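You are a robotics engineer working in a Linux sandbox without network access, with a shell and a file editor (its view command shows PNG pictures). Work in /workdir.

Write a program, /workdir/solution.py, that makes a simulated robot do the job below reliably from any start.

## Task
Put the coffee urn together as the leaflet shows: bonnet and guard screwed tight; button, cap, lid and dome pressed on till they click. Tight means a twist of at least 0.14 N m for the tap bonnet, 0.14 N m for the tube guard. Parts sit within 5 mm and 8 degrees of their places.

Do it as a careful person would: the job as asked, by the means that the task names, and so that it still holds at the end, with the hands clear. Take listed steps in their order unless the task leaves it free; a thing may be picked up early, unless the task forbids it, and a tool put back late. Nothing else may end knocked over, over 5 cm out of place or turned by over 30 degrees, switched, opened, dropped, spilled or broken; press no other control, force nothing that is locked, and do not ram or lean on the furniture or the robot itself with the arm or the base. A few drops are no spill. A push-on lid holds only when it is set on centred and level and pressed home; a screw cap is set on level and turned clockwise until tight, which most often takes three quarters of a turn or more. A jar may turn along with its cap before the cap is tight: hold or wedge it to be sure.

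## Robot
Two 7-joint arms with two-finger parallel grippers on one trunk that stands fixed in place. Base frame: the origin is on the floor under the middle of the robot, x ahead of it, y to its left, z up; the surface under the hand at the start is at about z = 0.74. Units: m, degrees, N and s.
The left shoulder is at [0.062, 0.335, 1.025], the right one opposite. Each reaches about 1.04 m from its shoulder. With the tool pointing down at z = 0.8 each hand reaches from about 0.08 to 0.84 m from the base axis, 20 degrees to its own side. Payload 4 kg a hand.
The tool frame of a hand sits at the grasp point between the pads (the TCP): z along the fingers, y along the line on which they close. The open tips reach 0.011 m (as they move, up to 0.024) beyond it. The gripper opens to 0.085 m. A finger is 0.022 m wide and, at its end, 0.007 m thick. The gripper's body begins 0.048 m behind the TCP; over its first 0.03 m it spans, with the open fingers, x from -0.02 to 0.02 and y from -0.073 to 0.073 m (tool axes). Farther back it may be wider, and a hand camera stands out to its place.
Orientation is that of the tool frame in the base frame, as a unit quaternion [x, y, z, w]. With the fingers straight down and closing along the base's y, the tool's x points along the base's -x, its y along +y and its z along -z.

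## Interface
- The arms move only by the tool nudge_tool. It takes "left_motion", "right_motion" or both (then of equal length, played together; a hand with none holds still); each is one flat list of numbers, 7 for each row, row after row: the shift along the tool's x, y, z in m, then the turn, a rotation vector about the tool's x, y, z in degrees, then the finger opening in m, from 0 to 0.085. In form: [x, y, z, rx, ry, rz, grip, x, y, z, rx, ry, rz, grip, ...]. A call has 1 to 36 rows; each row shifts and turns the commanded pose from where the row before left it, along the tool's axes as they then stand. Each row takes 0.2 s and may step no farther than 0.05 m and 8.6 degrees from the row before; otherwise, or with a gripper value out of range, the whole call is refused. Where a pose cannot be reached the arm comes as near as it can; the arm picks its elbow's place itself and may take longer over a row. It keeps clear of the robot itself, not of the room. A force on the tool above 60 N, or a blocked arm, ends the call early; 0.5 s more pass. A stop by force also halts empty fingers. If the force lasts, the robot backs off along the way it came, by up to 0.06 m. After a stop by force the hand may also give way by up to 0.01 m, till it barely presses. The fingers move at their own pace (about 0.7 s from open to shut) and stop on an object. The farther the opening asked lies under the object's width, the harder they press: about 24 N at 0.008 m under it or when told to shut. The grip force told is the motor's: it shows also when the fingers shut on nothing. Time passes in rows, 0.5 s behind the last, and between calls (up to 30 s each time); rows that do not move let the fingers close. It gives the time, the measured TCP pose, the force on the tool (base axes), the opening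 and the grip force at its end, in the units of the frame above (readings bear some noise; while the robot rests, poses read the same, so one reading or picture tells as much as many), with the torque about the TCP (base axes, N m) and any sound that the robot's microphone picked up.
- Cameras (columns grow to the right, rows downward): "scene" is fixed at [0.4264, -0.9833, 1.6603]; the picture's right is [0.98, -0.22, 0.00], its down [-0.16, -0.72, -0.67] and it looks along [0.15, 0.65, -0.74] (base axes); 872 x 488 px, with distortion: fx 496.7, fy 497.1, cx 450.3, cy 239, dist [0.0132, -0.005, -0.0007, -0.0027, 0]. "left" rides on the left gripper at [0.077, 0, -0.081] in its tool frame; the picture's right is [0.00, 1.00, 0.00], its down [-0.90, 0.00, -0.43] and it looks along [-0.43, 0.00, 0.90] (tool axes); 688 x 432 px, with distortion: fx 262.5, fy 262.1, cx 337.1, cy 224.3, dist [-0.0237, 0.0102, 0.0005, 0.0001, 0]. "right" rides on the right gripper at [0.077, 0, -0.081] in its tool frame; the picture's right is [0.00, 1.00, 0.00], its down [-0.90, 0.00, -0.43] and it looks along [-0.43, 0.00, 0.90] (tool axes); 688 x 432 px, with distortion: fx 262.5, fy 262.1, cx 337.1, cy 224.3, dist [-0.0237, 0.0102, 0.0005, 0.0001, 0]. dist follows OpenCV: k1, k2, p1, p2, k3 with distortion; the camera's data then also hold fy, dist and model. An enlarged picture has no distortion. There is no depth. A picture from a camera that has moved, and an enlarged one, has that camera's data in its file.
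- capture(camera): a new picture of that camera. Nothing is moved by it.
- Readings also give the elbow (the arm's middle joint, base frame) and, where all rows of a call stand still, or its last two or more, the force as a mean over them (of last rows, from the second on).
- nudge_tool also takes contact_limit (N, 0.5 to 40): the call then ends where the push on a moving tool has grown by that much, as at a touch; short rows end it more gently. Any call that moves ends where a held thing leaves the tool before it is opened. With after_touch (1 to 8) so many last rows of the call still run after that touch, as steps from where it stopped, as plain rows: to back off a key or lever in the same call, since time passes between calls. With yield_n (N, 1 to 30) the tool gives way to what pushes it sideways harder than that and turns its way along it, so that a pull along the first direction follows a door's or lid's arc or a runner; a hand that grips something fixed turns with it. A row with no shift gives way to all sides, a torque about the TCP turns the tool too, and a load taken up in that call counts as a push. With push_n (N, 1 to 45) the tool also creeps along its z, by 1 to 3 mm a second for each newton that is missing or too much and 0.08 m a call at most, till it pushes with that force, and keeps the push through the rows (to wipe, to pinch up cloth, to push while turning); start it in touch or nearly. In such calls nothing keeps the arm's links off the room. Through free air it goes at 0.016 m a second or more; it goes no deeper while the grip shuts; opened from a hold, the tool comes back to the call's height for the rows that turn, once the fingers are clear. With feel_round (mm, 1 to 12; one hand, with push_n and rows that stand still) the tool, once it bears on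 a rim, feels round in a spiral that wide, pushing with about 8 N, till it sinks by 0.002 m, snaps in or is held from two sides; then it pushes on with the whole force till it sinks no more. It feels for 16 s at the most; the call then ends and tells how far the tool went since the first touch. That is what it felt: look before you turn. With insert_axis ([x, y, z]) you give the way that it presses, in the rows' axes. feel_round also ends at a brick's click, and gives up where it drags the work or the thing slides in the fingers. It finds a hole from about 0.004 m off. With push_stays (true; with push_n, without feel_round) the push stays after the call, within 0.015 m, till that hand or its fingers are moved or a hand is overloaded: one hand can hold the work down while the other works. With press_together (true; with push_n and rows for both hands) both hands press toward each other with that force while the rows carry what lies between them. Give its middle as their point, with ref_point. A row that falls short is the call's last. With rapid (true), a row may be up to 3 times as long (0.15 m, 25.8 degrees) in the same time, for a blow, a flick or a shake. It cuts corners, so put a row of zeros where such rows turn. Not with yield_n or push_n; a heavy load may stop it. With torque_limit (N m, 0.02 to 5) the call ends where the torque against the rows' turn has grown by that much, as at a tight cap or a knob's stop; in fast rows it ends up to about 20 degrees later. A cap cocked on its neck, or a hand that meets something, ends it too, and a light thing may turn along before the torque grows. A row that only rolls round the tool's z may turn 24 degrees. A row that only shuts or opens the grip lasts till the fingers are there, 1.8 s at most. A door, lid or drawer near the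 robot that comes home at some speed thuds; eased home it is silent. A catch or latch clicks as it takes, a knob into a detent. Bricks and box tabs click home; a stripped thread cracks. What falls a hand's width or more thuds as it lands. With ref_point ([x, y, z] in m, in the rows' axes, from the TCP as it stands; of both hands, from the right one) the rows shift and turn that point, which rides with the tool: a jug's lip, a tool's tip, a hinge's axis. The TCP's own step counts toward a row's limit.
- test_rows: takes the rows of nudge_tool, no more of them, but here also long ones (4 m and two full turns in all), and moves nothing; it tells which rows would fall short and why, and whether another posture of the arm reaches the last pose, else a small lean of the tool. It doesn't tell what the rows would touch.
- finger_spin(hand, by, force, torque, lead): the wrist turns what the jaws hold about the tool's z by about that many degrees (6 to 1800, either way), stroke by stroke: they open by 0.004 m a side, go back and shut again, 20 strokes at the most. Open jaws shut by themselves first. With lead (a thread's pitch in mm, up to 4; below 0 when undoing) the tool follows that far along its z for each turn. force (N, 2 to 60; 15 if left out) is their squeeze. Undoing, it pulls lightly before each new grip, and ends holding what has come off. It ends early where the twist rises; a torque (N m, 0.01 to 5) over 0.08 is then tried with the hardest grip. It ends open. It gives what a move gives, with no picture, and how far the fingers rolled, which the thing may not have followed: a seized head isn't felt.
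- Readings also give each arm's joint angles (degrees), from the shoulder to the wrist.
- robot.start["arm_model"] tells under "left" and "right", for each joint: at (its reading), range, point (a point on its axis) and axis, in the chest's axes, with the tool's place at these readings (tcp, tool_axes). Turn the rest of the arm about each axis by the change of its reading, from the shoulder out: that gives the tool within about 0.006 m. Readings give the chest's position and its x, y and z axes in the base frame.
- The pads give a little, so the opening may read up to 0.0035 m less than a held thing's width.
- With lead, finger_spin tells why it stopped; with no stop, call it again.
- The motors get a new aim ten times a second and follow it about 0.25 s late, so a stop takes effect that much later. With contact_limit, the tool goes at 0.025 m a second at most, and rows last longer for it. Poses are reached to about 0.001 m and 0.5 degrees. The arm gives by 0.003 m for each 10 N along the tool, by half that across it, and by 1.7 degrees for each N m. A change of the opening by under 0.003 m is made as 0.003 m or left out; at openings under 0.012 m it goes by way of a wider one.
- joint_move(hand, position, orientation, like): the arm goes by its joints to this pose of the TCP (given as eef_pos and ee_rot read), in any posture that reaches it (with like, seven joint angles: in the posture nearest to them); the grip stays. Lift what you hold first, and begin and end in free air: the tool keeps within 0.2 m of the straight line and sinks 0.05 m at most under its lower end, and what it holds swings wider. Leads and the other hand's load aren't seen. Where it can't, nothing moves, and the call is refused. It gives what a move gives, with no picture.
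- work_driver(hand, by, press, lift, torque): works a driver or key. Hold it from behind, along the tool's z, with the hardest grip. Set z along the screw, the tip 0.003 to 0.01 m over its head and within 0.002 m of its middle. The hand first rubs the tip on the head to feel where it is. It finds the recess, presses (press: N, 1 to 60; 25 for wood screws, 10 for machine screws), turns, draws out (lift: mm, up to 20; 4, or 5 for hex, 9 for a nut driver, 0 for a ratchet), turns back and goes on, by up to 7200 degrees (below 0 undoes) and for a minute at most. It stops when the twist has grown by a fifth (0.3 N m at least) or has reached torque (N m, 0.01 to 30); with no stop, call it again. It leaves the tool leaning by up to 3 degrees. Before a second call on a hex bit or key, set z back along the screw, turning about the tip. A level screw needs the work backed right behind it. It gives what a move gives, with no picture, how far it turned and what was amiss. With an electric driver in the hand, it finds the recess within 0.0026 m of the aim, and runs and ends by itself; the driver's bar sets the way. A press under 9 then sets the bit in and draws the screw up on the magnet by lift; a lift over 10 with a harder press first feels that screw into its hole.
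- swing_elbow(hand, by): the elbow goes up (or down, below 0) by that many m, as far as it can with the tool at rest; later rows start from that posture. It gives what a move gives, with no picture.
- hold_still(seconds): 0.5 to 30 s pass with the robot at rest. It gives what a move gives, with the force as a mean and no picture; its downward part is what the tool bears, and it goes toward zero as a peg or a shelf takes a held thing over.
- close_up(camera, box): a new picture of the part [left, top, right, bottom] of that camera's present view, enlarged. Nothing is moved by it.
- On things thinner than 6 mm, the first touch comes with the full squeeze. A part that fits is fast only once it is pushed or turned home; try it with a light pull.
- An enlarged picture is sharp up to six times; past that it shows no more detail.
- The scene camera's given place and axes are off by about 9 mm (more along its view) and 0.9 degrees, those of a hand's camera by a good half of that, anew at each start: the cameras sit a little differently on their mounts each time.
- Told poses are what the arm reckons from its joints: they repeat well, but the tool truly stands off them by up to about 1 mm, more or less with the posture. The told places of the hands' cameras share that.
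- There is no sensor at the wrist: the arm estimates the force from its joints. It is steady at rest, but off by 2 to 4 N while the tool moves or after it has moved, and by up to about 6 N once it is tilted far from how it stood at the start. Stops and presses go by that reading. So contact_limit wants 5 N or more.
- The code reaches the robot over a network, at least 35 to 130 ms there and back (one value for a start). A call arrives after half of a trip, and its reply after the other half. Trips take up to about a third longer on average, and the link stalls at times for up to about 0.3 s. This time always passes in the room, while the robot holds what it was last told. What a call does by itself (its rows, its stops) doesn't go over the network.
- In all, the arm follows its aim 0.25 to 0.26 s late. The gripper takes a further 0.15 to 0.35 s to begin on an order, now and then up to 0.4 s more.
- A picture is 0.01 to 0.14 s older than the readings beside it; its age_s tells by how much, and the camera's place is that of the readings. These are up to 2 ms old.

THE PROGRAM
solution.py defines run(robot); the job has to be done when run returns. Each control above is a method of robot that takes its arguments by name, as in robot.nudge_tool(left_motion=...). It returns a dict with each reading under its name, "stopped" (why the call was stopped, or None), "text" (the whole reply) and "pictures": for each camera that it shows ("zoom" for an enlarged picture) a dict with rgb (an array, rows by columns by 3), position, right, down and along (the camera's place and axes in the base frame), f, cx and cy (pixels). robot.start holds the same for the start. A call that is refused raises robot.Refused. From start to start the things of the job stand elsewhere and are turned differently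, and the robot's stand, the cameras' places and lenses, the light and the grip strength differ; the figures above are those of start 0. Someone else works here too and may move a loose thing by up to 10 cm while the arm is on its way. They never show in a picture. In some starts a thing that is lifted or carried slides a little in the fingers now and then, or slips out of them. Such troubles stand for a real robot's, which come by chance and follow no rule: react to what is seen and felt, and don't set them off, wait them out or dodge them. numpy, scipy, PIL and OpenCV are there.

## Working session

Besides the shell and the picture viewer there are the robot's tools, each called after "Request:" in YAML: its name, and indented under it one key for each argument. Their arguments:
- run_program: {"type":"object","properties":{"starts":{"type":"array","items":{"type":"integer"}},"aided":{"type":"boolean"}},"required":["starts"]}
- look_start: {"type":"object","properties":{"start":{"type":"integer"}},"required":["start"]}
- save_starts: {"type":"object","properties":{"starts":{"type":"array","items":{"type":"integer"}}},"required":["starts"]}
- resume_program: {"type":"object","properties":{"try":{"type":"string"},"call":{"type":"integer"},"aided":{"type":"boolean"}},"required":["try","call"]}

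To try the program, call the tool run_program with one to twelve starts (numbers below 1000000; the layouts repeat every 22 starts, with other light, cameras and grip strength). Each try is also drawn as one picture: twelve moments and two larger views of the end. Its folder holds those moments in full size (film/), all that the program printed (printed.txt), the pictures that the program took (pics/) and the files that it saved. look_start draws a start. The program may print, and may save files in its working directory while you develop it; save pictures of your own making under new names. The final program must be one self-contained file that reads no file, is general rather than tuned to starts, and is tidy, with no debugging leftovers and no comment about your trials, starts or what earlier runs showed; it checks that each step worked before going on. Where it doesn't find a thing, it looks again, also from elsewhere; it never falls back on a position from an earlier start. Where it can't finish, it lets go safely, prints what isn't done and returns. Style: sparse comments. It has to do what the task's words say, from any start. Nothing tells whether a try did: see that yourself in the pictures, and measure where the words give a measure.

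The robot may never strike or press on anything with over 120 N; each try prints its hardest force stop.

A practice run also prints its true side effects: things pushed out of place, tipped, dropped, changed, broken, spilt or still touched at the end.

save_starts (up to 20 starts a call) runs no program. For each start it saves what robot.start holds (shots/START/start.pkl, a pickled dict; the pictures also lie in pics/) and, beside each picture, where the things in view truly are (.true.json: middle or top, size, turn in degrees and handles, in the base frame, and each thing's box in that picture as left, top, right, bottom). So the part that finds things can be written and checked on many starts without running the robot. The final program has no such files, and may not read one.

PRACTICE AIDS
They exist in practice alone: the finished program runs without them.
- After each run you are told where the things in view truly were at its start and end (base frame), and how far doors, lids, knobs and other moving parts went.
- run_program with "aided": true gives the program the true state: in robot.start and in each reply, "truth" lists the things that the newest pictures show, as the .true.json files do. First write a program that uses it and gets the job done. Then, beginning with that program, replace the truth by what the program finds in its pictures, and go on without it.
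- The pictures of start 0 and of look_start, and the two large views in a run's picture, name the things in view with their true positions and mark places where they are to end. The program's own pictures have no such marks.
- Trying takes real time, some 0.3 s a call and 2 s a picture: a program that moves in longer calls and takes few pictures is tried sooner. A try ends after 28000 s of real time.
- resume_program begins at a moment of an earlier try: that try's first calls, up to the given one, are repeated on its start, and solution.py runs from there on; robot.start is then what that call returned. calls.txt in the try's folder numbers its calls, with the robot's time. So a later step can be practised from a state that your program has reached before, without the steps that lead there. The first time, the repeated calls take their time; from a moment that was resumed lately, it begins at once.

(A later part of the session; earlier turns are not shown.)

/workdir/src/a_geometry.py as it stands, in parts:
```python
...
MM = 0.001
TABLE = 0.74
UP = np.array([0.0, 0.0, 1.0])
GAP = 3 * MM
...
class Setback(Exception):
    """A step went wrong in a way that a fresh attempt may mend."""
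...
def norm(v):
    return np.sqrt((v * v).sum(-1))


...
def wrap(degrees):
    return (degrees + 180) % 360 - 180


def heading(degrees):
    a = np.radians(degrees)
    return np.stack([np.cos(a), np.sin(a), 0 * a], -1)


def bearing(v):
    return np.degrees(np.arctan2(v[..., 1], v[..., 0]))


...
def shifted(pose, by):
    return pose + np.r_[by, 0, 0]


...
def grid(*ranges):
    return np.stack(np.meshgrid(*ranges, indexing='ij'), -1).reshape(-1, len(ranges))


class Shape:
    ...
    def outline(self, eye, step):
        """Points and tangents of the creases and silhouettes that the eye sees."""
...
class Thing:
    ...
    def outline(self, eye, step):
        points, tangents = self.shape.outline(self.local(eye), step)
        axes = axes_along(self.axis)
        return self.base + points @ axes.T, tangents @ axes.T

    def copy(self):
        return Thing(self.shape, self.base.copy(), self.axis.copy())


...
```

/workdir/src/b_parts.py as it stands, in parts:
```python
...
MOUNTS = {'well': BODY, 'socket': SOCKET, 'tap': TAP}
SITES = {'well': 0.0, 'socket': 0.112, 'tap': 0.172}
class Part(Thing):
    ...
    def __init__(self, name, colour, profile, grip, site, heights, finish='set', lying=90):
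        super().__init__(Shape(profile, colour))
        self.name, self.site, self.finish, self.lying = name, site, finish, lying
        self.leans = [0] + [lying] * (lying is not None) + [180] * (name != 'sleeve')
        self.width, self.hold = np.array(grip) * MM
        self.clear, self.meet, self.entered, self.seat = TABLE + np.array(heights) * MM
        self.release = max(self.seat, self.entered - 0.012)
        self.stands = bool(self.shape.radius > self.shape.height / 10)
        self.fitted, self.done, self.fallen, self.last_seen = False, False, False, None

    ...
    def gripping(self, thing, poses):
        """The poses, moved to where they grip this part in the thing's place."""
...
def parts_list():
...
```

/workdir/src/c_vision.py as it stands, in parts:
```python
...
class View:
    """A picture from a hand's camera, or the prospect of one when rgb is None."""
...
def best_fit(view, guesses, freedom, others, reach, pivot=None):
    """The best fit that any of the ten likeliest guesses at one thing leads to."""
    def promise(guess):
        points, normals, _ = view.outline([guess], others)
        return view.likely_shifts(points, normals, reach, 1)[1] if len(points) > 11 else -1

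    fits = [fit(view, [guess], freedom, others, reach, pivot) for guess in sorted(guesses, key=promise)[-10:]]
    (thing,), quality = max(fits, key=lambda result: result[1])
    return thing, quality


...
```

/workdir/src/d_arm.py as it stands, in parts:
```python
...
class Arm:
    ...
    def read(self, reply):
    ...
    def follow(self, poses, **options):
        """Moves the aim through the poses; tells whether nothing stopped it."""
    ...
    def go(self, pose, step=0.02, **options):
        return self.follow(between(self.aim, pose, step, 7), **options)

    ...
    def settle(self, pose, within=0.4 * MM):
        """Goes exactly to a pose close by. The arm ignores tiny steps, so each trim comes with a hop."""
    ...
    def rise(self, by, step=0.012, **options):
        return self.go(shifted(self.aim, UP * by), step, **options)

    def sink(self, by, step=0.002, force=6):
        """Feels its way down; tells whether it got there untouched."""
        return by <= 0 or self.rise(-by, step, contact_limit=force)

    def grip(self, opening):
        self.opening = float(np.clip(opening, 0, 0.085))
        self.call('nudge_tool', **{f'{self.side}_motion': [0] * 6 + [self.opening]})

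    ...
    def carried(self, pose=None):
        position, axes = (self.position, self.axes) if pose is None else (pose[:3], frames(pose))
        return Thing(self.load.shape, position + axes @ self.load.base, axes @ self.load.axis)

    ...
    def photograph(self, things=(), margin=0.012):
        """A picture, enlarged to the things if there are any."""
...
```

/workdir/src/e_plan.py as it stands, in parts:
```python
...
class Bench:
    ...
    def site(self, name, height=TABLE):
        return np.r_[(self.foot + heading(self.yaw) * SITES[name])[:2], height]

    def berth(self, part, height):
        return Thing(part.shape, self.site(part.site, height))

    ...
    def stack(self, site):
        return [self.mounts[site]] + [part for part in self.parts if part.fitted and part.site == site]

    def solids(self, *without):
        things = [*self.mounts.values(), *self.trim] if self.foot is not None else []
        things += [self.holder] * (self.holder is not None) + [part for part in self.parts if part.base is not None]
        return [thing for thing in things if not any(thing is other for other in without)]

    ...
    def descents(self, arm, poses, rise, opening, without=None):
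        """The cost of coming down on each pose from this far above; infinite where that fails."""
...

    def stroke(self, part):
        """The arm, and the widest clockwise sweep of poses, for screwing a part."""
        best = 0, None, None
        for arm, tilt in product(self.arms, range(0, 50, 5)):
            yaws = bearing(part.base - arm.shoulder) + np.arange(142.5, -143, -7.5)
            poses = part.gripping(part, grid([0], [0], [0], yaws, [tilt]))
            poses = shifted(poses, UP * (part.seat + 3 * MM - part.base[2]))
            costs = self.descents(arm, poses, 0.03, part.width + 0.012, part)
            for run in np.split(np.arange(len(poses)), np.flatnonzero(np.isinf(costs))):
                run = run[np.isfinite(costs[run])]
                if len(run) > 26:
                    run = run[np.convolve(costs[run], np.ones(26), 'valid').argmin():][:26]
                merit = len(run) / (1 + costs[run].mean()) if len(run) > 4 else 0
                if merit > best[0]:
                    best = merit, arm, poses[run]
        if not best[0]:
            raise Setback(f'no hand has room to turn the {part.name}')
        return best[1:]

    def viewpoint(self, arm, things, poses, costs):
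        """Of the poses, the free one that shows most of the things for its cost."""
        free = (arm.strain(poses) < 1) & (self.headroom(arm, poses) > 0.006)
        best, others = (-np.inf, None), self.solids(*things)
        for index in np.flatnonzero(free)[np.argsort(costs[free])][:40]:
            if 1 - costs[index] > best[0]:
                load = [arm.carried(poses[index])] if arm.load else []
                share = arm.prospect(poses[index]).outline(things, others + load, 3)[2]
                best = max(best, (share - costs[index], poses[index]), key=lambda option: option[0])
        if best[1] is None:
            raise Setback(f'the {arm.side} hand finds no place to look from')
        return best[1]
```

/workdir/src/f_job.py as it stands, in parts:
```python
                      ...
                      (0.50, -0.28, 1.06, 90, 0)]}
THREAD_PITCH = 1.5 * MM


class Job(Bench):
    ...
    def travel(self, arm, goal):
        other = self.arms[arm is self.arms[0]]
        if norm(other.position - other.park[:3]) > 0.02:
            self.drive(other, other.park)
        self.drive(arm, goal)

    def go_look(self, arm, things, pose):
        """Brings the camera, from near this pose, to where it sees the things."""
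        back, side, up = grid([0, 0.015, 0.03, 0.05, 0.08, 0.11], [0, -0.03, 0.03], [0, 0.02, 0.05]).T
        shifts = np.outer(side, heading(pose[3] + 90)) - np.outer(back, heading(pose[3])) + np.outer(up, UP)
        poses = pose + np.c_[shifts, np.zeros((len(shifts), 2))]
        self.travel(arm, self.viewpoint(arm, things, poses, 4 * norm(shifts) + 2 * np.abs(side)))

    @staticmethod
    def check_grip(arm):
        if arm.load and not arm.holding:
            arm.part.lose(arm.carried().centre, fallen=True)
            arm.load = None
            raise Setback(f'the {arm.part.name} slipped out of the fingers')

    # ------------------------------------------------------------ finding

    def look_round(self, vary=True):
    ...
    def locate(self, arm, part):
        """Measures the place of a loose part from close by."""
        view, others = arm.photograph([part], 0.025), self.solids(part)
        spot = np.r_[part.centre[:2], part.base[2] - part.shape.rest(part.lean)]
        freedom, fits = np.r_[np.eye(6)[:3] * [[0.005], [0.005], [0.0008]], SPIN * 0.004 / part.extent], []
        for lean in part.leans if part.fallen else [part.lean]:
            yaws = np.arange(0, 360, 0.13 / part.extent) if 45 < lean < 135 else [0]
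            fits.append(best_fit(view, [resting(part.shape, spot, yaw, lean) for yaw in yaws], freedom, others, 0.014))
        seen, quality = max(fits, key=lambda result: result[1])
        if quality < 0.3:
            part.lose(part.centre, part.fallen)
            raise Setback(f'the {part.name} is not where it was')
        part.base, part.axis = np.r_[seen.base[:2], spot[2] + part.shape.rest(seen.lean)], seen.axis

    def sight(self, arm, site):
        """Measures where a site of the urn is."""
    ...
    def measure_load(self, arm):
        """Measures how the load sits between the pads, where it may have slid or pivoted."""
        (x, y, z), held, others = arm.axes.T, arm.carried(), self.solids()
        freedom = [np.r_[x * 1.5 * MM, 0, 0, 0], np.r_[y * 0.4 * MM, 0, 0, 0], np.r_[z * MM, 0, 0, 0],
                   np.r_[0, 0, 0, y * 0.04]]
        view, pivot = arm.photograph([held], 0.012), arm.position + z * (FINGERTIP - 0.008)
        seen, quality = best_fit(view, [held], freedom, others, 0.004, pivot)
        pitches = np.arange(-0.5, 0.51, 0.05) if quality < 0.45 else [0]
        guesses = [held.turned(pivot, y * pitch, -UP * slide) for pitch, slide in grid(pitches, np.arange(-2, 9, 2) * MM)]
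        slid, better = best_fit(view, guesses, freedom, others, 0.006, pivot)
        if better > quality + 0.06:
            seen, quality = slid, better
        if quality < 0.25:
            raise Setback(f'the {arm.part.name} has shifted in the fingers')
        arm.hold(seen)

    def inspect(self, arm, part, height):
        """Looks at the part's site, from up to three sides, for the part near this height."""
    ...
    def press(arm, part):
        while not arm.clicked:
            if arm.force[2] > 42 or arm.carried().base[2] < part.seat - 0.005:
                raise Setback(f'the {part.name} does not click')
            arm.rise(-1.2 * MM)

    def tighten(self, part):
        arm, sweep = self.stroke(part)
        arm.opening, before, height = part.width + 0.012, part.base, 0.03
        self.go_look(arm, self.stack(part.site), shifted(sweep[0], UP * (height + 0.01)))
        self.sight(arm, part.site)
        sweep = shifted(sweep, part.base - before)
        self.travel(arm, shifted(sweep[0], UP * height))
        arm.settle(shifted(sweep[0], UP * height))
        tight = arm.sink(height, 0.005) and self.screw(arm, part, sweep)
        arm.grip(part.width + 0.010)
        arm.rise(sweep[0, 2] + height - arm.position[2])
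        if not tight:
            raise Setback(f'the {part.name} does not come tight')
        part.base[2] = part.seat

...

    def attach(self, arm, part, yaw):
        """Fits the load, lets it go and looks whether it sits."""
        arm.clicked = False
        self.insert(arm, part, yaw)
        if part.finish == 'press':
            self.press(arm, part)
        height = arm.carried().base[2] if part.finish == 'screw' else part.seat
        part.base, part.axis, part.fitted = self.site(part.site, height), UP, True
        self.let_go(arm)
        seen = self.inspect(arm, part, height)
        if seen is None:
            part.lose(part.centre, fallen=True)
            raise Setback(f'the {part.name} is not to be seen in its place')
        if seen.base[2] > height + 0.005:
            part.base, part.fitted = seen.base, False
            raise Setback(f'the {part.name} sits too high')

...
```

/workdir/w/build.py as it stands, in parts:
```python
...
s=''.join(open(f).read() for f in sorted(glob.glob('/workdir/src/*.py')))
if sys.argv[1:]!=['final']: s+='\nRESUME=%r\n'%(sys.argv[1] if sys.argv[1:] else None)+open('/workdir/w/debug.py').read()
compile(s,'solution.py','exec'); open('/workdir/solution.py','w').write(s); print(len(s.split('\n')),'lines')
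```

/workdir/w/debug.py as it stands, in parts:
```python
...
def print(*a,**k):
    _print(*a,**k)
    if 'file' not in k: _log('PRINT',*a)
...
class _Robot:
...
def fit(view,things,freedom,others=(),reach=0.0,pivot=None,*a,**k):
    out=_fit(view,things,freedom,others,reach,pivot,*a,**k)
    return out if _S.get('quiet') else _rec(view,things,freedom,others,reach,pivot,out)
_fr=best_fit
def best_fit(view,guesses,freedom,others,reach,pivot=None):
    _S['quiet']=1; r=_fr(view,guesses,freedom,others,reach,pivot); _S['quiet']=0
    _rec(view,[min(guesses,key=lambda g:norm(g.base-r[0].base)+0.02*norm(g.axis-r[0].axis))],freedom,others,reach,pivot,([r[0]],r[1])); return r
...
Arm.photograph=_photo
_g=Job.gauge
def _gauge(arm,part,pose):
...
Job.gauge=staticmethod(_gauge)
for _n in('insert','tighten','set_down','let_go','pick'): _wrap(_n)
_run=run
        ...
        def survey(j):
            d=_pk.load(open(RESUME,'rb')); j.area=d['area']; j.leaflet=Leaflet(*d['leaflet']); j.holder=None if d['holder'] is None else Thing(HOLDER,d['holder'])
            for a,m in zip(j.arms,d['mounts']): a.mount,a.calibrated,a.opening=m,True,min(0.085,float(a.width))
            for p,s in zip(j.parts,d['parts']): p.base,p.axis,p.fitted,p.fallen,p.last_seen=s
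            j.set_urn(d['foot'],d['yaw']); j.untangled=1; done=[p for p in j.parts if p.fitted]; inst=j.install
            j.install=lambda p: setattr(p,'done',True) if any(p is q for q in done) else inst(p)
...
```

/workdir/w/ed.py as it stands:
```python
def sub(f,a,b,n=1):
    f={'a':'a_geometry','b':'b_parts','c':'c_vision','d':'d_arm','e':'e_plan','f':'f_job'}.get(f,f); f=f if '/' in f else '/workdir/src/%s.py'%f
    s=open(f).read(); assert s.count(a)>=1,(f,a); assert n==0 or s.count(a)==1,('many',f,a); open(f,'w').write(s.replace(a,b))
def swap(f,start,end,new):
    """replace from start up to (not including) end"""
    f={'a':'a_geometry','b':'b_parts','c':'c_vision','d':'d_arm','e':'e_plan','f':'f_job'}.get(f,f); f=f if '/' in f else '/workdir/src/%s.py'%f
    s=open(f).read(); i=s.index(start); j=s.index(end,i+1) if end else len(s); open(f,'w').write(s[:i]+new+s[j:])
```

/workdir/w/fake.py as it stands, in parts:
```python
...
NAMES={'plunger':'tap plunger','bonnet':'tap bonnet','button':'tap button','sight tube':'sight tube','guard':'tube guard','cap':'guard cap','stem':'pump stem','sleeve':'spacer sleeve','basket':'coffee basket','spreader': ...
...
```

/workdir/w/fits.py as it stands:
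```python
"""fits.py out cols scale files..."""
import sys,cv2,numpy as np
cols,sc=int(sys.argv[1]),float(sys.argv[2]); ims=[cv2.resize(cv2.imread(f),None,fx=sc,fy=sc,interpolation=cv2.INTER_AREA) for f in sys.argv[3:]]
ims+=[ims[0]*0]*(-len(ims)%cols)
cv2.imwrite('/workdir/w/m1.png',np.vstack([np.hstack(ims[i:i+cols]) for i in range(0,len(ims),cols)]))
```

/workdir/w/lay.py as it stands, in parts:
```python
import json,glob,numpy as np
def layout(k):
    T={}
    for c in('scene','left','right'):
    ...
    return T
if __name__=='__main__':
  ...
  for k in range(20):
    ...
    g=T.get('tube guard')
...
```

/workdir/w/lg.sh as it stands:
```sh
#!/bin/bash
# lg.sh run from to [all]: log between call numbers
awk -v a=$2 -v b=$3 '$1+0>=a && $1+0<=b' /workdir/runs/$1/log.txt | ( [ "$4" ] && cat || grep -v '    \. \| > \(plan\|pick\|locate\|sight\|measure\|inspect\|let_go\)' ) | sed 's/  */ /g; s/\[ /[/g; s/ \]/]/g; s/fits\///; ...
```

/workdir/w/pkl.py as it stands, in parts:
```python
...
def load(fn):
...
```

```bash
cd /workdir && f(){ awk -v a=$2 -v b=$3 '$1+0>=a && $1+0<=b' runs/$1/log.txt | grep -v "TRUTH moved \(tap\|sight\)" | sed 's/  */ /g; s/stopped in row \([0-9]*\).*torque grew.*/TORQUE\1/; s/stopped in row \([0-9]*\).*force on the tool ch.*/TOUCH\1/; s/T7[-+0-9.]* //' | cut -c1-170; }; f 021_start6 306 324; echo; f 021_start15 496 505; grep -h "fit fits.*guard_locate" runs/021_start1[45]/log.txt | sed 's/  */ /g'; grep "plunger_sight" runs/021*/log.txt | sed 's/  */ /g'
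```

```text
306 t522 . r 1 [ 564.3 -256. 223.2] [83.7 10.2] F [ 0.5 -2.6 0.5] Tz-0.01 w13.7 
307 t525 . r 13 c6 [ 564.4 -255.5 209.6] [83.6 10.2] F [-0.1 -3.1 0.9] Tz-0.02 w13.7 TOUCH13
308 t526 . r 1 [ 564.5 -255.4 209.5] [83.7 10.2] F [-0.4 -3.1 3. ] Tz-0.03 w13.9 
309 t527 . r 2 [ 564.4 -255.3 222. ] [83.7 10.2] F [ 0.2 -2.7 1.6] Tz-0.01 w13.7 
310 t528 . r 1 [ 564.4 -255.3 222. ] [83.7 10.2] F [ 0.2 -2.7 1.7] Tz0.00 w31.7 
311 t530 . r 4 c8 [ 563. -255.4 193.2] [83.6 10.2] F [ 0.4 -1.5 0.5] Tz0.13 w31.7 
311 t530 GAUGE guard 0.42 tilt 10
312 t530 . r 2 [ 561.9 -254.8 194.6] [83.7 10.2] F [-0.3 -1.8 -0.1] Tz0.00 w31.7 
313 t532 . r 1 [ 560.5 -254.3 194.4] [83.9 10.2] F [-3.9 -1.8 0.7] Tz0.01 w22.1 
314 t538 TRUTH moved urn body [ 618. -256. 102.] -102.0 0 -> [ 627. -272. 108.] -95.0 3
314 t538 TRUTH moved tube guard [ 561. -243. 140.] 110.0 0 -> [ 571. -267. 148.] 117.0 3
314 t538 . r 24 t0.4 [ 556.6 -250. 192.2] [-43.2 9.3] F [-2.7 -0.2 -0.1] Tz-0.19 w14.4 stopped in row 18 (right hand): the held thing left the tool; the commanded pose is
315 t538 TRUTH moved urn body [ 627. -272. 108.] -95.0 3 -> [ 622. -271. 103.] -95.0 0
315 t538 TRUTH moved tube guard [ 571. -267. 148.] 117.0 3 -> [ 563. -266. 140.] 118.0 0
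315 t538 . r 1 [ 557.5 -252.3 192.4] [-43.5 9.6] F [-1.6 -2.9 -0.3] Tz-0.21 w32.9 
316 t540 TRUTH moved tube guard [ 563. -266. 140.] 118.0 0 -> [ 564. -261. 141.] 116.0 0
316 t540 . r 1 [ 556.5 -251.9 193.8] [-43.5 9.3] F [-5.8 -2.7 2.3] Tz-0.41 w21.6 
317 t543 . r 7 t0.4 [ 565.3 -253.1 193.2] [-95.6 10.1] F [ 3.2 -1.1 -4.8] Tz0.03 w22.1 
318 t545 . r 1 [ 565.4 -253.1 193.3] [-95.6 10. ] F [-0.4 -1.4 -0.7] Tz-0.08 w31.9 
319 t550 . r 24 [ 564.3 -256. 195.8] [84.2 9.8] F [ 0.5 -2.2 -0.3] Tz0.10 w31.9 q-13,34,-26 
320 t551 . r 2 [ 561.7 -254.9 193.1] [84.1 9.7] F [ 0.9 -1.8 -0.7] Tz0.10 w31.9 
321 t552 . r 1 [ 562.7 -254.8 194.4] [84. 9.9] F [ 3. -1.8 0. ] Tz-0.03 w22.1 
322 t556 TRUTH moved urn body [ 621. -266. 102.] -98.0 1 -> [ 607. -265. 102.] -98.0 5
322 t556 TRUTH moved tube guard [ 562. -258. 139.] 115.0 1 -> [ 546. -256. 134.] 115.0 5
322 t556 . r 24 t0.4 [ 560.7 -254.4 192.9] [ 4.7 10.5] F [ 3.2 -2.9 -0.5] Tz-0.06 w11.3 stopped in row 11 (right hand): the held thing left the tool; the commanded pose i
323 t557 TRUTH moved urn body [ 607. -265. 102.] -98.0 5 -> [ 616. -266. 102.] -98.0 0
323 t557 TRUTH moved tube guard [ 546. -256. 134.] 115.0 5 -> [ 558. -258. 140.] 115.0 0
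323 t557 . r 1 [ 560.6 -254.3 193. ] [ 4.8 10.5] F [ 0.9 -1.5 -0.1] Tz-0.05 w31.9 
324 t560 . r 11 [ 561.9 -255. 193.8] [84.2 10. ] F [-0.4 -2. 0.1] Tz-0.11 w31.9 q-13,34,-26 

496 t861 . r 1 [ 583.6 -146.4 222.3] [95.4 10.1] F [-2. 0.8 0. ] Tz-0.06 w31.6 
497 t863 . r 4 c8 [ 584.6 -146.4 194.1] [95.4 10.2] F [-1.9 -0.9 1.9] Tz0.09 w31.6 
497 t863 GAUGE guard -0.27 tilt 10
498 t864 . r 2 [ 585. -146.1 194. ] [95.4 10.1] F [-2. 0. 1.] Tz-0.11 w32.0 
499 t865 . r 2 [ 585.4 -146.6 194.9] [95.4 10.2] F [-5.1 0.3 -0.2] Tz-0.10 w32.4 
500 t867 . r 1 [ 582.9 -145.9 194.2] [95.3 9.9] F [-6.9 0.6 1.7] Tz0.09 w22.0 
501 t872 TRUTH moved urn body [ 639. -143. 104.] -93.0 1 -> [ 658. -152. 105.] -90.0 2
501 t872 TRUTH moved tube guard [ 581. -139. 142.] 92.0 1 -> [ 601. -152. 145.] 95.0 2
501 t872 . r 25 t0.4 [ 579.6 -142.4 191. ] [-22.6 9.3] F [-5.3 0.3 0.1] Tz0.05 w9.6 stopped in row 16 (right hand): the held thing left the tool; the commanded pose is no
502 t874 TRUTH moved urn body [ 658. -152. 105.] -90.0 2 -> [ 655. -152. 102.] -90.0 0
502 t874 TRUTH moved tube guard [ 601. -152. 145.] 95.0 2 -> [ 597. -152. 140.] 96.0 0
502 t874 . r 1 [ 579.7 -142.6 190.5] [-22.7 9.3] F [-1.1 1.8 1.9] Tz-0.24 w32.0 
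503 t876 . r 1 [ 577.1 -141.8 190.9] [-22.8 8.7] F [-6. 1.2 0.7] Tz0.02 w8.4 
504 t878 TRUTH moved tube guard [ 599. -151. 143.] 95.0 1 -> [ 596. -152. 140.] 96.0 0
504 t878 . r 1 [ 575.4 -140.4 189.6] [-22.8 8.5] F [0.2 1.4 0. ] Tz-0.03 w31.6 
505 t879 . r 3 [ 581.8 -143. 226.1] [-22.8 9.5] F [-1.4 0.7 0.2] Tz-0.02 w31.6 
505 t879 PRINT Trying again: the guard does not come tight.
505 t879 > tighten guard
234 t368 fit fits/022_guard_locate q0.54 shift [-1.1 2.1 -0.3] turn 0.1
256 t402 fit fits/025_guard_locate q0.05 shift [-1.2 0.4 0. ] turn 0.0
269 t421 fit fits/026_guard_locate q0.55 shift [-3.2 2.9 -0.6] turn 3.0
289 t448 fit fits/029_guard_locate q0.62 shift [1.1 0.1 0.1] turn 0.0
351 t571 fit fits/034_guard_locate q0.54 shift [-0.5 2.9 -0. ] turn 0.8
356 t580 fit fits/035_guard_locate q0.19 shift [ 1.5 -7. 0.5] turn 0.4
374 t610 fit fits/036_guard_locate q0.48 shift [-0.1 4.6 0.4] turn 1.2
380 t622 fit fits/037_guard_locate q0.56 shift [ 0.2 -3.9 0.8] turn 1.4
401 t656 fit fits/040_guard_locate q0.67 shift [0.6 2.3 0.7] turn 0.0
runs/021_start10/log.txt:49 t83 fit fits/004_plunger_sight q0.67 shift [-0.3 -0.8 0. ] turn 0.0
runs/021_start11/log.txt:49 t82 fit fits/004_plunger_sight q0.60 shift [2.3 5.3 0. ] turn 0.0
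runs/021_start12/log.txt:47 t73 fit fits/004_plunger_sight q0.66 shift [0.6 2.4 0. ] turn 0.0
runs/021_start14/log.txt:52 t84 fit fits/004_plunger_sight q0.55 shift [-2.9 0.8 0. ] turn 0.0
runs/021_start15/log.txt:46 t76 fit fits/004_plunger_sight q0.16 shift [-2. -7. 0.] turn 0.0
runs/021_start15/log.txt:181 t287 fit fits/016_plunger_sight q0.61 shift [-2. 1. 0.] turn 0.0
runs/021_start6/log.txt:51 t75 fit fits/004_plunger_sight q0.61 shift [-1.1 0.4 0. ] turn 0.0
runs/021_start8/log.txt:46 t73 fit fits/004_plunger_sight q0.67 shift [1.9 3.1 0. ] turn 0.0
runs/021_start9/log.txt:46 t75 fit fits/004_plunger_sight q0.58 shift [-1.5 -0.1 0. ] turn 0.0
```

```bash
cd /workdir && python3 w/fits.py 2 0.8 runs/021_start14/fits/025*.jpg runs/021_start15/fits/035*.jpg runs/021_start15/fits/004*.jpg runs/021_start11/fits/*basket_locate.jpg; W=150 w/lg.sh 021_start14 240 270; W=150 w/lg.sh 021_start15 23 46;  W=150 w/lg.sh 021_start15 348 358;  W=150 w/lg.sh 021_start11 549 580
```

```text
244 t383 fit 023_guard_measure_load q0.39 shift [0.5 -0.1 -0.1] turn 0.1
244 t383 fit 024_guard_measure_load q0.45 shift [1.3 3.7 -0.4] turn 1.4
244 t383 < measure_load err [7.7 21.3 4.4] tilt 30.2/1 cpu2.2
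250 t394 TRUTH moved tube guard [458. -665. 44.] -111.0 30 -> [465. -639. 12.] 147.0 92
251 t395 < plan right [-37.5 0.] None [62.3 0.]
256 t402 fit 025_guard_locate q0.05 shift [-1.2 0.4 0.] turn 0.0
256 t402 PRINT Trying again: the guard is not where it was.
256 t402 > search guard
266 t415 < search err [3.8 -0.7 0.4] tilt 91.6/92 cpu1.3
266 t415 < plan right [75. -40.] [465. -645. 0.] [52.4 50.]
269 t421 fit 026_guard_locate q0.55 shift [-3.2 2.9 -0.6] turn 3.0
269 t421 < locate err [0.6 2.2 0.4] tilt 91.6/92 cpu1.4
34 t44 < survey STATE 34 urn err [-4. 1.9] 161.0 area [345. 1050. -835. 550.] plun:1 bonn:1 butt:1 sigh:1 guar:1 cap:2 stem:1 slee:1 bask:0 spre:2 lid
34 t44 > install plunger
34 t44 < plan right [95. 30.] None [39.4 30.]
37 t63 fit 001_plunger_locate q0.76 shift [-0.2 -2. 0.2] turn 0.0
37 t63 < locate err [-1. -1.7 0.] tilt 0.0/0
42 t71 > insert right plunger 
45 t76 fit 002_plunger_measure_load q0.43 shift [-1.2 -0. -0.1] turn 0.3
45 t76 fit 003_plunger_measure_load q0.59 shift [-1.2 0.4 -0.1] turn 0.2
45 t76 < measure_load err [-2. -0.9 1.] tilt 0.2/0 cpu1.5
46 t76 fit 004_plunger_sight q0.16 shift [-2. -7. 0.] turn 0.0
46 t76 PRINT Trying again: the urn is not where it was.
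351 t571 fit 034_guard_locate q0.54 shift [-0.5 2.9 -0.] turn 0.8
351 t571 < locate err [-1. 2.3 0.4] tilt 91.6/92 cpu1.3
351 t571 < plan right [115.2 -40.] [465. -655. 0.] [51.5 50.]
355 t580 TRUTH moved tube guard [437. -282. 12.] 115.0 92 -> [457. -342. 12.] 15.0 92
356 t580 fit 035_guard_locate q0.19 shift [1.5 -7. 0.5] turn 0.4
356 t580 PRINT Trying again: the guard is not where it was.
356 t580 > search guard
550 t860 TRUTH moved coffee basket [780. -10. 20.] -106.0 0 -> [761. -49. 20.] -107.0 0
551 t860 fit 051_basket_locate q0.06 shift [-9. -12.9 0.] turn 0.0
551 t860 PRINT Trying again: the basket is not where it was.
551 t860 > search basket
559 t870 < search err [21.5 9.4 0.] tilt 0.0/0
559 t870 < plan right [-23.2 20.] None [-3.7 20.]
563 t876 fit 052_basket_locate q0.11 shift [-16.5 -4.6 0.2] turn 0.0
563 t876 PRINT Trying again: the basket is not where it was.
563 t876 > search basket
571 t883 < search err [-0.5 -0.6 0.] tilt 0.0/0
571 t883 < plan left [-59.6 30.] [530. -5. 0.] [24. 30.]
577 t896 fit 053_basket_locate q0.61 shift [-0. 1.5 1.] turn 0.0
577 t896 < locate err [-0.6 0.9 0.] tilt 0.0/0
```

View /workdir/w/m1.png

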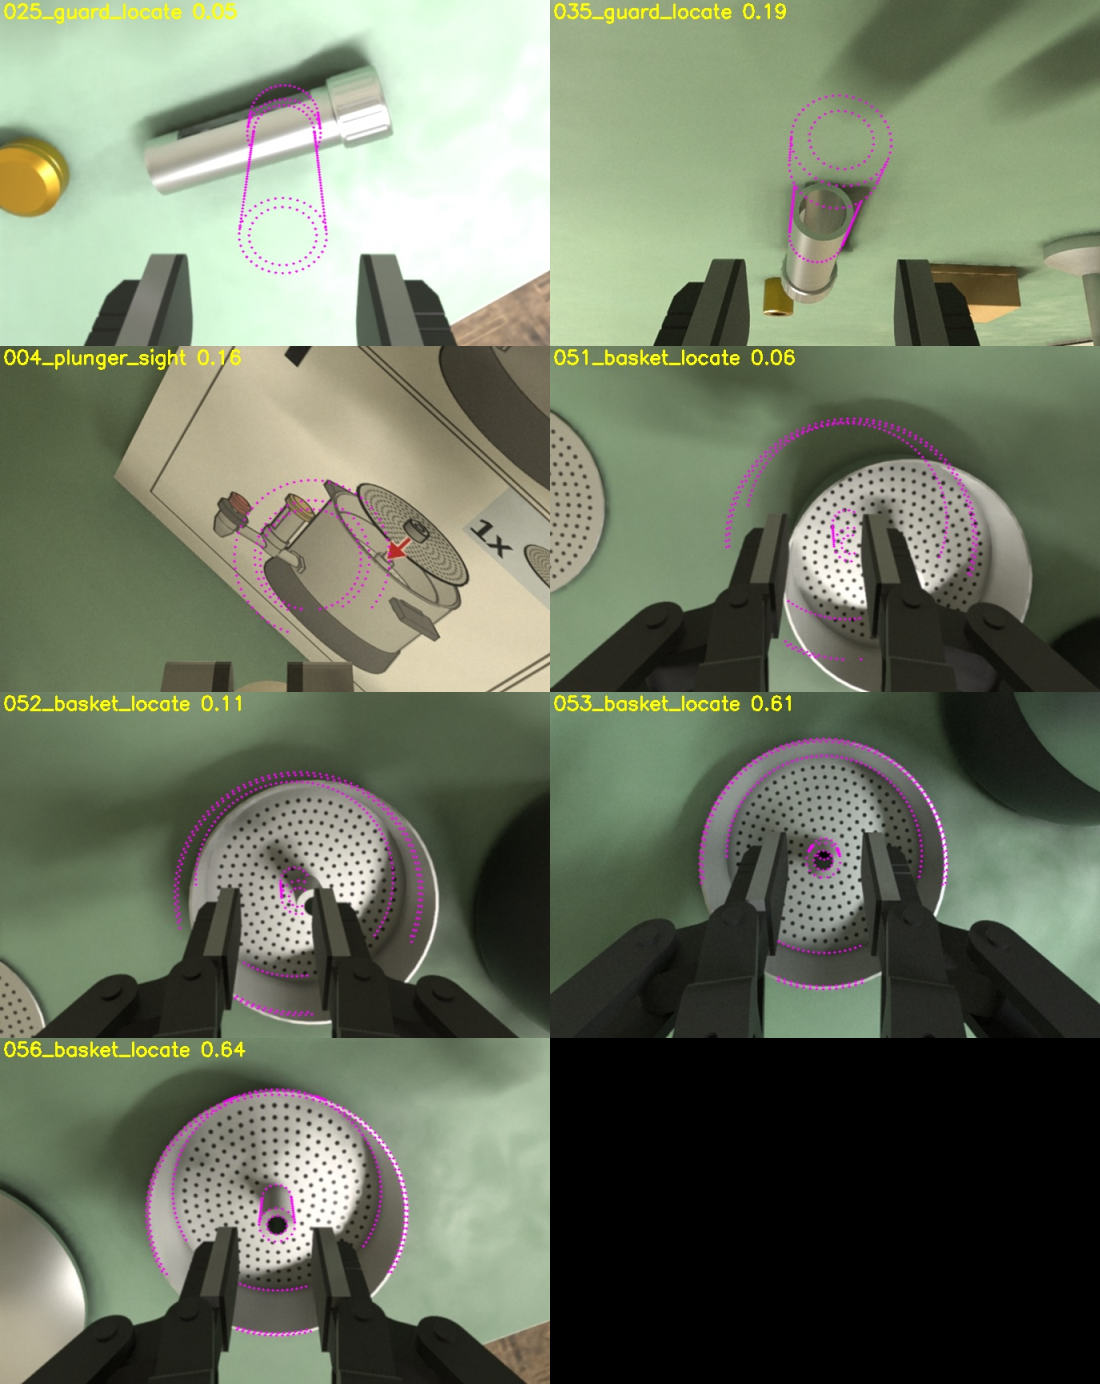

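```bash
cd /workdir && python3 w/fits.py 2 0.9 runs/021_start14/fits/023*.jpg runs/021_start14/fits/024*.jpg runs/021_start14/fits/028*.jpg runs/021_start14/fits/031*.jpg; grep -h "guard_measure_load" runs/021*/log.txt | sed 's/  */ /g; s/fit fits.//' | cut -d' ' -f3- | paste - - | cut -c1-150
```

```text
028_guard_measure_load q0.67 shift [-0.8 -0.1 0.4] turn 0.4	029_guard_measure_load q0.72 shift [-1. -0. -0.9] turn 0.4
031_guard_measure_load q0.57 shift [-0.2 0. 0. ] turn 0.1	032_guard_measure_load q0.57 shift [-0.2 0. 0. ] turn 0.1
025_guard_measure_load q0.45 shift [-0.7 -0.6 -0.5] turn 0.8	026_guard_measure_load q0.47 shift [-1.5 -1.4 1.1] turn 0.2
028_guard_measure_load q0.66 shift [ 0.4 -0.2 -1.4] turn 0.2	029_guard_measure_load q0.67 shift [ 0.1 -0.2 0.4] turn 0.2
031_guard_measure_load q0.63 shift [ 0.2 -0.4 1.2] turn 0.4	032_guard_measure_load q0.66 shift [ 0.5 -0.3 0.1] turn 0.4
026_guard_measure_load q0.70 shift [0.4 0.8 0. ] turn 0.2	027_guard_measure_load q0.70 shift [0.4 0.8 0. ] turn 0.2
029_guard_measure_load q0.67 shift [0. 0.5 0.6] turn 0.2	030_guard_measure_load q0.68 shift [ 0.5 0.6 -0.5] turn 0.2
023_guard_measure_load q0.39 shift [ 0.5 -0.1 -0.1] turn 0.1	024_guard_measure_load q0.45 shift [ 1.3 3.7 -0.4] turn 1.4
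027_guard_measure_load q0.54 shift [-0.3 0.9 0.2] turn 0.2	028_guard_measure_load q0.55 shift [-0.2 1.1 0.7] turn 0.1
030_guard_measure_load q0.53 shift [-0.4 0.7 0. ] turn 0.5	031_guard_measure_load q0.53 shift [-0.4 0.7 0. ] turn 0.5
038_guard_measure_load q0.47 shift [-0.9 -0.5 -0.6] turn 0.1	039_guard_measure_load q0.46 shift [-0.8 -0.3 -0.3] turn 0.2
041_guard_measure_load q0.68 shift [0.3 0.9 0.7] turn 0.3	042_guard_measure_load q0.69 shift [ 0.7 1.1 -0.5] turn 0.0
023_guard_measure_load q0.73 shift [-0.2 1. 0.2] turn 0.2	024_guard_measure_load q0.74 shift [-0.3 1. 0.9] turn 0.2
026_guard_measure_load q0.70 shift [-0.3 0.1 0.7] turn 0.3	027_guard_measure_load q0.71 shift [ 0.1 0.2 -0.5] turn 0.0
023_guard_measure_load q0.74 shift [-0.2 0.9 -0.1] turn 0.3	024_guard_measure_load q0.74 shift [-0.2 0.9 -0.1] turn 0.3
026_guard_measure_load q0.68 shift [0.7 0.3 0.4] turn 0.3	027_guard_measure_load q0.68 shift [0.7 0.3 0.4] turn 0.3
029_guard_measure_load q0.71 shift [ 0.1 -0.2 -0.3] turn 0.5	030_guard_measure_load q0.71 shift [ 0.1 -0.2 -0.3] turn 0.5
035_guard_measure_load q0.66 shift [-0.8 -0.2 0.2] turn 0.3	036_guard_measure_load q0.66 shift [-0.8 -0.2 0.2] turn 0.3
038_guard_measure_load q0.47 shift [ 0.1 -0.3 0.2] turn 0.7	039_guard_measure_load q0.48 shift [ 0.7 -0.6 -0. ] turn 0.6
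```

View /workdir/w/m1.png

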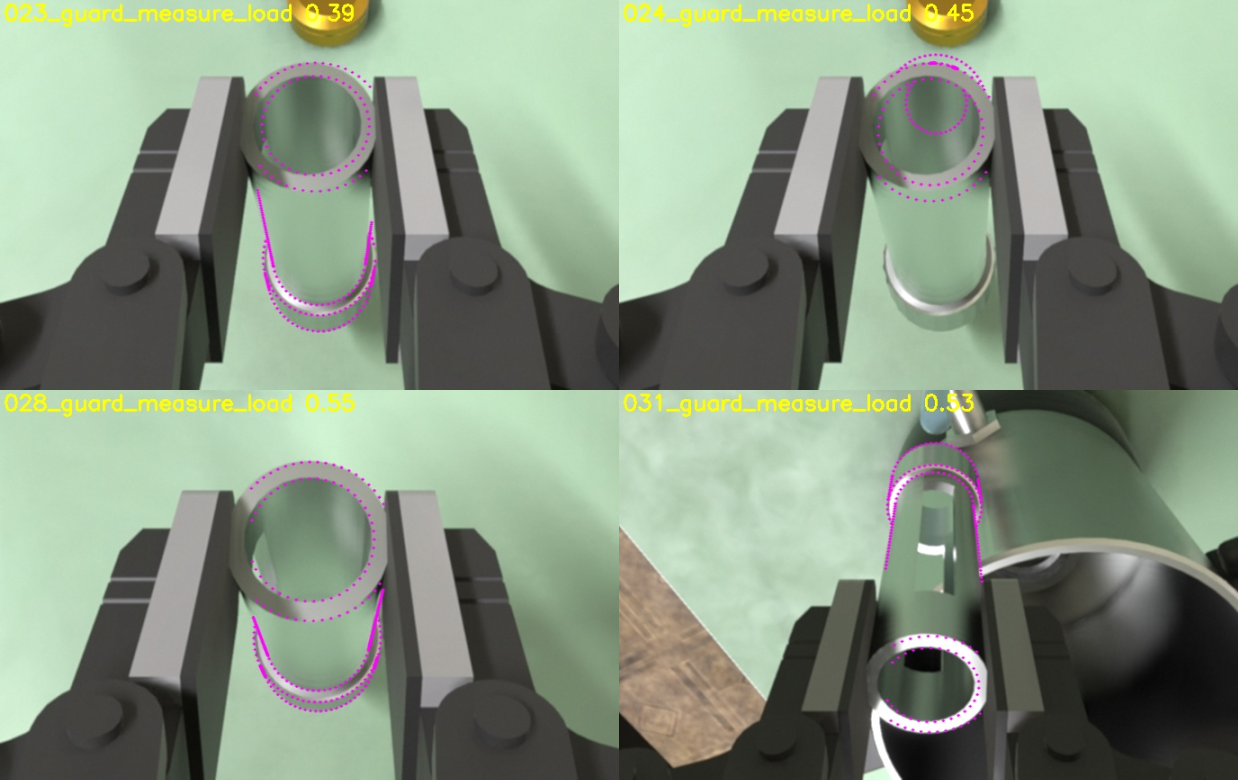

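```bash
cd /workdir && python3 - <<'E'
exec(open('/workdir/w/ed.py').read())
# --- screwing
swap('f',"    def tighten(self, part):","    def attach(self, arm, part, yaw):",'''    def twist(self, arm, part, start, end, tilt):
        """Swings the open fingers to one yaw, grips, and turns to the other; tells how far it got."""
        poses = self.sweep(part, arm.aim[3], start, tilt)
        arm.follow(poses[1:])
        arm.settle(poses[-1], MM)
        arm.grip(part.width - 0.009)
        if not arm.holding:
            raise Setback(f'the fingers missed the {part.name}')
        poses = self.sweep(part, start, end, tilt)[1:]
        poses[:, 2] -= THREAD_PITCH * (start - poses[:, 3]) / 360 + 0.7 * MM
        arm.follow(poses, torque_limit=0.4)
        arm.grip(part.width + 0.010)
        return start - arm.aim[3]

    def tighten(self, part):
        """Runs the part down its thread in long strokes, and makes it tight in short ones.

        Fingers that slip on a tight part drag the urn, least of all when they close across the pipe.
        """
        arm, start, end, tilt = self.stroke(part)
        arm.opening = part.width + 0.012
        self.go_look(arm, self.stack(part.site), shifted(self.sweep(part, start, end, tilt)[0], UP * 0.04))
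        self.sight(arm, part.site)
        above = shifted(self.sweep(part, start, end, tilt)[0], UP * 0.03)
        self.travel(arm, above)
        arm.settle(above)
        try:
            if not arm.sink(0.03, 0.005):
                raise Setback(f'the fingers met something above the {part.name}')
            stalls = 0
            while part.thread > 35 and stalls < 3:
                gain = self.twist(arm, part, start, max(end, start - part.thread + 30), tilt)
                part.thread, stalls = part.thread - gain, (stalls + 1) * (gain < 25)
            yaws = np.linspace(start - 15, end + 15, 40)
            across = yaws[np.abs(heading(yaws) @ heading(self.yaw)).argmax()]
            for _ in range(4):
                self.twist(arm, part, across + 15, across - 15, tilt)
        finally:
            arm.grip(part.width + 0.010)
            arm.rise(above[2] - arm.position[2])
        self.go_look(arm, self.stack(part.site), arm.pose)
        self.sight(arm, part.site)
        seen = self.inspect(arm, part, part.seat)
        if seen is None or seen.base[2] > part.seat + GAP:
            part.thread = 360
            raise Setback(f'the {part.name} is not seen to be screwed down')
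        part.base[2] = part.seat

''')
sub('f',"THREAD_PITCH = 1.5 * MM\n","THREAD_PITCH, THREAD_LENGTH = 1.5 * MM, 3 * 360\n")
sub('f',"        part.base, part.axis, part.fitted = self.site(part.site, height), UP, True\n","        part.base, part.axis, part.fitted, part.thread = self.site(part.site, height), UP, True, THREAD_LENGTH\n")
sub('b',"self.fitted, self.done, self.fallen, self.last_seen = False, False, False, None","self.fitted, self.done, self.fallen, self.last_seen, self.thread = False, False, False, None, 0")
swap('e',"    def stroke(self, part):","    def viewpoint(self","""    def sweep(self, part, start, end, tilt):
        \"\"\"Poses that grip a part on its thread, from one yaw to another.\"\"\"
        yaws = np.linspace(start, end, int(abs(end - start) / 7.51) + 2)
        return part.gripping(self.berth(part, part.seat + GAP), grid([0], [0], [0], yaws, [tilt]))

    def stroke(self, part):
        \"\"\"The arm, first yaw, last yaw and tilt of the best clockwise stroke for screwing a part.\"\"\"
        best = 0, None
        for arm, tilt in product(self.arms, range(0, 50, 5)):
            azimuth = bearing(part.base - arm.shoulder)
            poses = self.sweep(part, azimuth + 142.5, azimuth - 142.5, tilt)
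            costs = self.descents(arm, poses, 0.03, part.width + 0.012, part)
            for run in np.split(np.arange(len(poses)), np.flatnonzero(np.isinf(costs))):
                run = run[np.isfinite(costs[run])]
                if len(run) > 26:
                    run = run[np.convolve(costs[run], np.ones(26), 'valid').argmin():][:26]
                merit = len(run) / (1 + costs[run].mean()) if len(run) > 4 else 0
                if merit > best[0]:
                    best = merit, (arm, *poses[run[[0, -1]], 3], tilt)
        if not best[0]:
            raise Setback(f'no hand has room to turn the {part.name}')
        return best[1]

""")
# --- pressing
swap('f',"    @staticmethod\n    def press(arm, part):","    def twist(self",'''    def press(self, arm, part):
        """Presses till it clicks; out on the pipe also inward, or the urn would tip."""
        inward = -heading(self.yaw) * 0.7 * max(SITES[part.site] - 0.06, 0) / (part.seat - TABLE)
        while not arm.clicked:
            if arm.force[2] > 42 or arm.carried().base[2] < part.seat - 0.005:
                raise Setback(f'the {part.name} does not click')
            arm.go(shifted(arm.aim, (inward - UP) * 1.2 * MM))

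''')
# --- evidence
sub('c',"def best_fit(view,",'''def support(view, thing, quality, others):
    """A fit's quality, weighed by how much of an outline it has to show for it."""
    return (quality - 0.2) * np.sqrt(len(view.outline([thing], others)[0]))


def best_fit(view,''')
sub('c',"""    fits = [fit(view, [guess], freedom, others, reach, pivot) for guess in sorted(guesses, key=promise)[-10:]]
    (thing,), quality = max(fits, key=lambda result: result[1])
    return thing, quality
""","""    fits = [fit(view, [guess], freedom, others, reach, pivot) for guess in sorted(guesses, key=promise)[-10:]]
    return max(((thing, quality) for (thing,), quality in fits), key=lambda result: support(view, *result, others))
""")
sub('f',"        if better > quality + 0.06:\n","        if support(view, slid, better - 0.06, others) > support(view, seen, quality, others):\n")
sub('f',"                   np.r_[0, 0, 0, y * 0.04]]","                   np.r_[0, 0, 0, y * 0.04], np.r_[0, 0, 0, x * 0.006]]")
sub('f',"seen, quality = max(fits, key=lambda result: result[1])\n        if quality < 0.3:","seen, quality = max(fits, key=lambda result: support(view, *result, others))\n        if quality < 0.3:")
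sub('f',"for yaw in yaws], freedom, others, 0.014))","for yaw in yaws], freedom, others, reach))")
sub('f',"        view, others = arm.photograph([part], 0.025), self.solids(part)\n","        reach = 0.011 + part.shape.radius / 3\n        view, others = arm.photograph([part], reach + 0.01), self.solids(part)\n")
s=open('/workdir/w/debug.py').read()
a=s.index("_g=Job.gauge"); b=s.index("for _n in('insert',"); open('/workdir/w/debug.py','w').write(s[:a]+s[b:])
E
cat > w/t_survey.py <<'E'
"""offline survey on saved wide views"""
exec(open('/workdir/w/pkl.py').read())
exec([l for l in open('/workdir/w/fake.py') if l.startswith('NAMES')][0])
import time
class A:
    def __init__(s): s.mount=np.zeros(6); s.calibrated=False
def views(f):
    arms={'left':A(),'right':A()}; V=[]
    if f.endswith('survey.pkl'):
        T={}
        for d in pickle.load(open(f,'rb')):
            T.update({t['name']:t for t in d['truth']}); p=d['pic']
            K=np.array([[p['f'],0,p['cx']],[0,p['fy'],p['cy']],[0,0,1]]); K2=K.copy();K2[1,1]=p['f']
            rgb=cv2.undistort(p['rgb'],K,np.array(p['dist'],float),None,K2)
            lens=dict(position=np.array(p['position']),axes=Rotation.from_matrix(np.array([p['right'],p['down'],p['along']]).T).as_matrix(),f=p['f'],cx=p['cx'],cy=p['cy'],size=(688,432))
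            V.append(View(arms[d['side']],lens,d['p'],d['R'],d['w'],rgb))
    else:
        W,T,_=pickle.load(open(f,'rb'))
        for d in [d for d in W if d['ctx']=='survey'][:10]:
            rgb=cv2.imdecode(d['png'],1); lens=dict(position=d['told'][0],axes=d['told'][1],f=d['f'],cx=d['middle'][0]+.5,cy=d['middle'][1]+.5,size=rgb.shape[1::-1])
            V.append(View(arms[d['side']],lens,d['p'],d['R'],d['w'],rgb))
    return list(arms.values()),V,T
def job(arms,V):
    j=Job.__new__(Job); j.arms,j.parts=arms,parts_list(); j.foot=j.yaw=j.leaflet=j.holder=None; j.mounts,j.trim={n:Thing(s,UP*TABLE) for n,s in MOUNTS.items()},[]
    j.look_round=lambda vary=0:V
    return j
FILES=sorted(glob.glob('/workdir/runs/*/survey.pkl')+glob.glob('/workdir/runs/*/wide.pkl'))
if __name__=='__main__':
  for f in [f for f in FILES if any(a in f for a in sys.argv[1:])]:
    arms,V,T=views(f)
    if not T: continue
    j=job(arms,V); G={}; _scan=scan
    def scan(*a,**k):
        g=_scan(*a,**k); G[id(a[1])]=g; return g
    t0=time.time()
    try: j.survey()
    except Setback as e: print(f,e); continue
    finally: scan=_scan
    u=T['urn body']; c=np.array(u['centre'])-0.053*heading(u['yaw']-90.); s=''
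    for p in j.parts:
        tc=np.array(T[NAMES[p.name]]['centre']); g=G[id(p.shape)]
        good=max([x[0] for x in g if norm(x[1].centre-tc)<0.03]+[0]); bad=max([x[0] for x in g if norm(x[1].centre-tc)>=0.03]+[0]); e=999 if p.base is None else norm(p.centre-tc)*1000
        if good<0.08 or good<2*bad or e>4: s+=' %s %.0f/%.0f e%.0f|'%(p.name[:5],100*good,100*bad,e)
    print(f.split('/')[3],'urn %.0f %.0f'%(norm((j.foot-c)[:2])*1000,wrap(j.yaw-u['yaw']+90)),s,'t%.0f'%(time.time()-t0))
E
(python3 w/t_survey.py 011_ > /tmp/a.txt & python3 w/t_survey.py 021_ > /tmp/b.txt; wait); cat /tmp/a.txt /tmp/b.txt
```

```text
011_start0 urn 6 0  sight 7/2 e2| lid 36/20 e1| t22
011_start1 urn 3 1  sleev 21/12 e1| lid 38/21 e1| t24
011_start13 urn 6 -1  plung 8/0 e1| t26
011_start14 urn 3 1  plung 13/8 e1| sight 7/2 e1| t23
011_start17 urn 3 0  t29
011_start19 urn 5 0  t26
011_start5 urn 7 2  lid 32/17 e1| t26
011_start9 urn 0 -1  t21
021_start10 urn 3 1  t27
021_start11 urn 3 2  t26
021_start12 urn 4 -1  plung 13/8 e1| sight 5/2 e1| sleev 24/12 e0| lid 33/23 e1| t22
021_start14 urn 2 -2  sight 7/3 e1| t24
021_start15 urn 4 161  sight 6/0 e1| t26
021_start6 urn 3 1  sleev 16/9 e2| lid 26/16 e1| t19
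021_start8 urn 2 0  sight 7/0 e1| lid 37/21 e1| t22
021_start9 urn 0 0  sight 8/2 e2| t22
```

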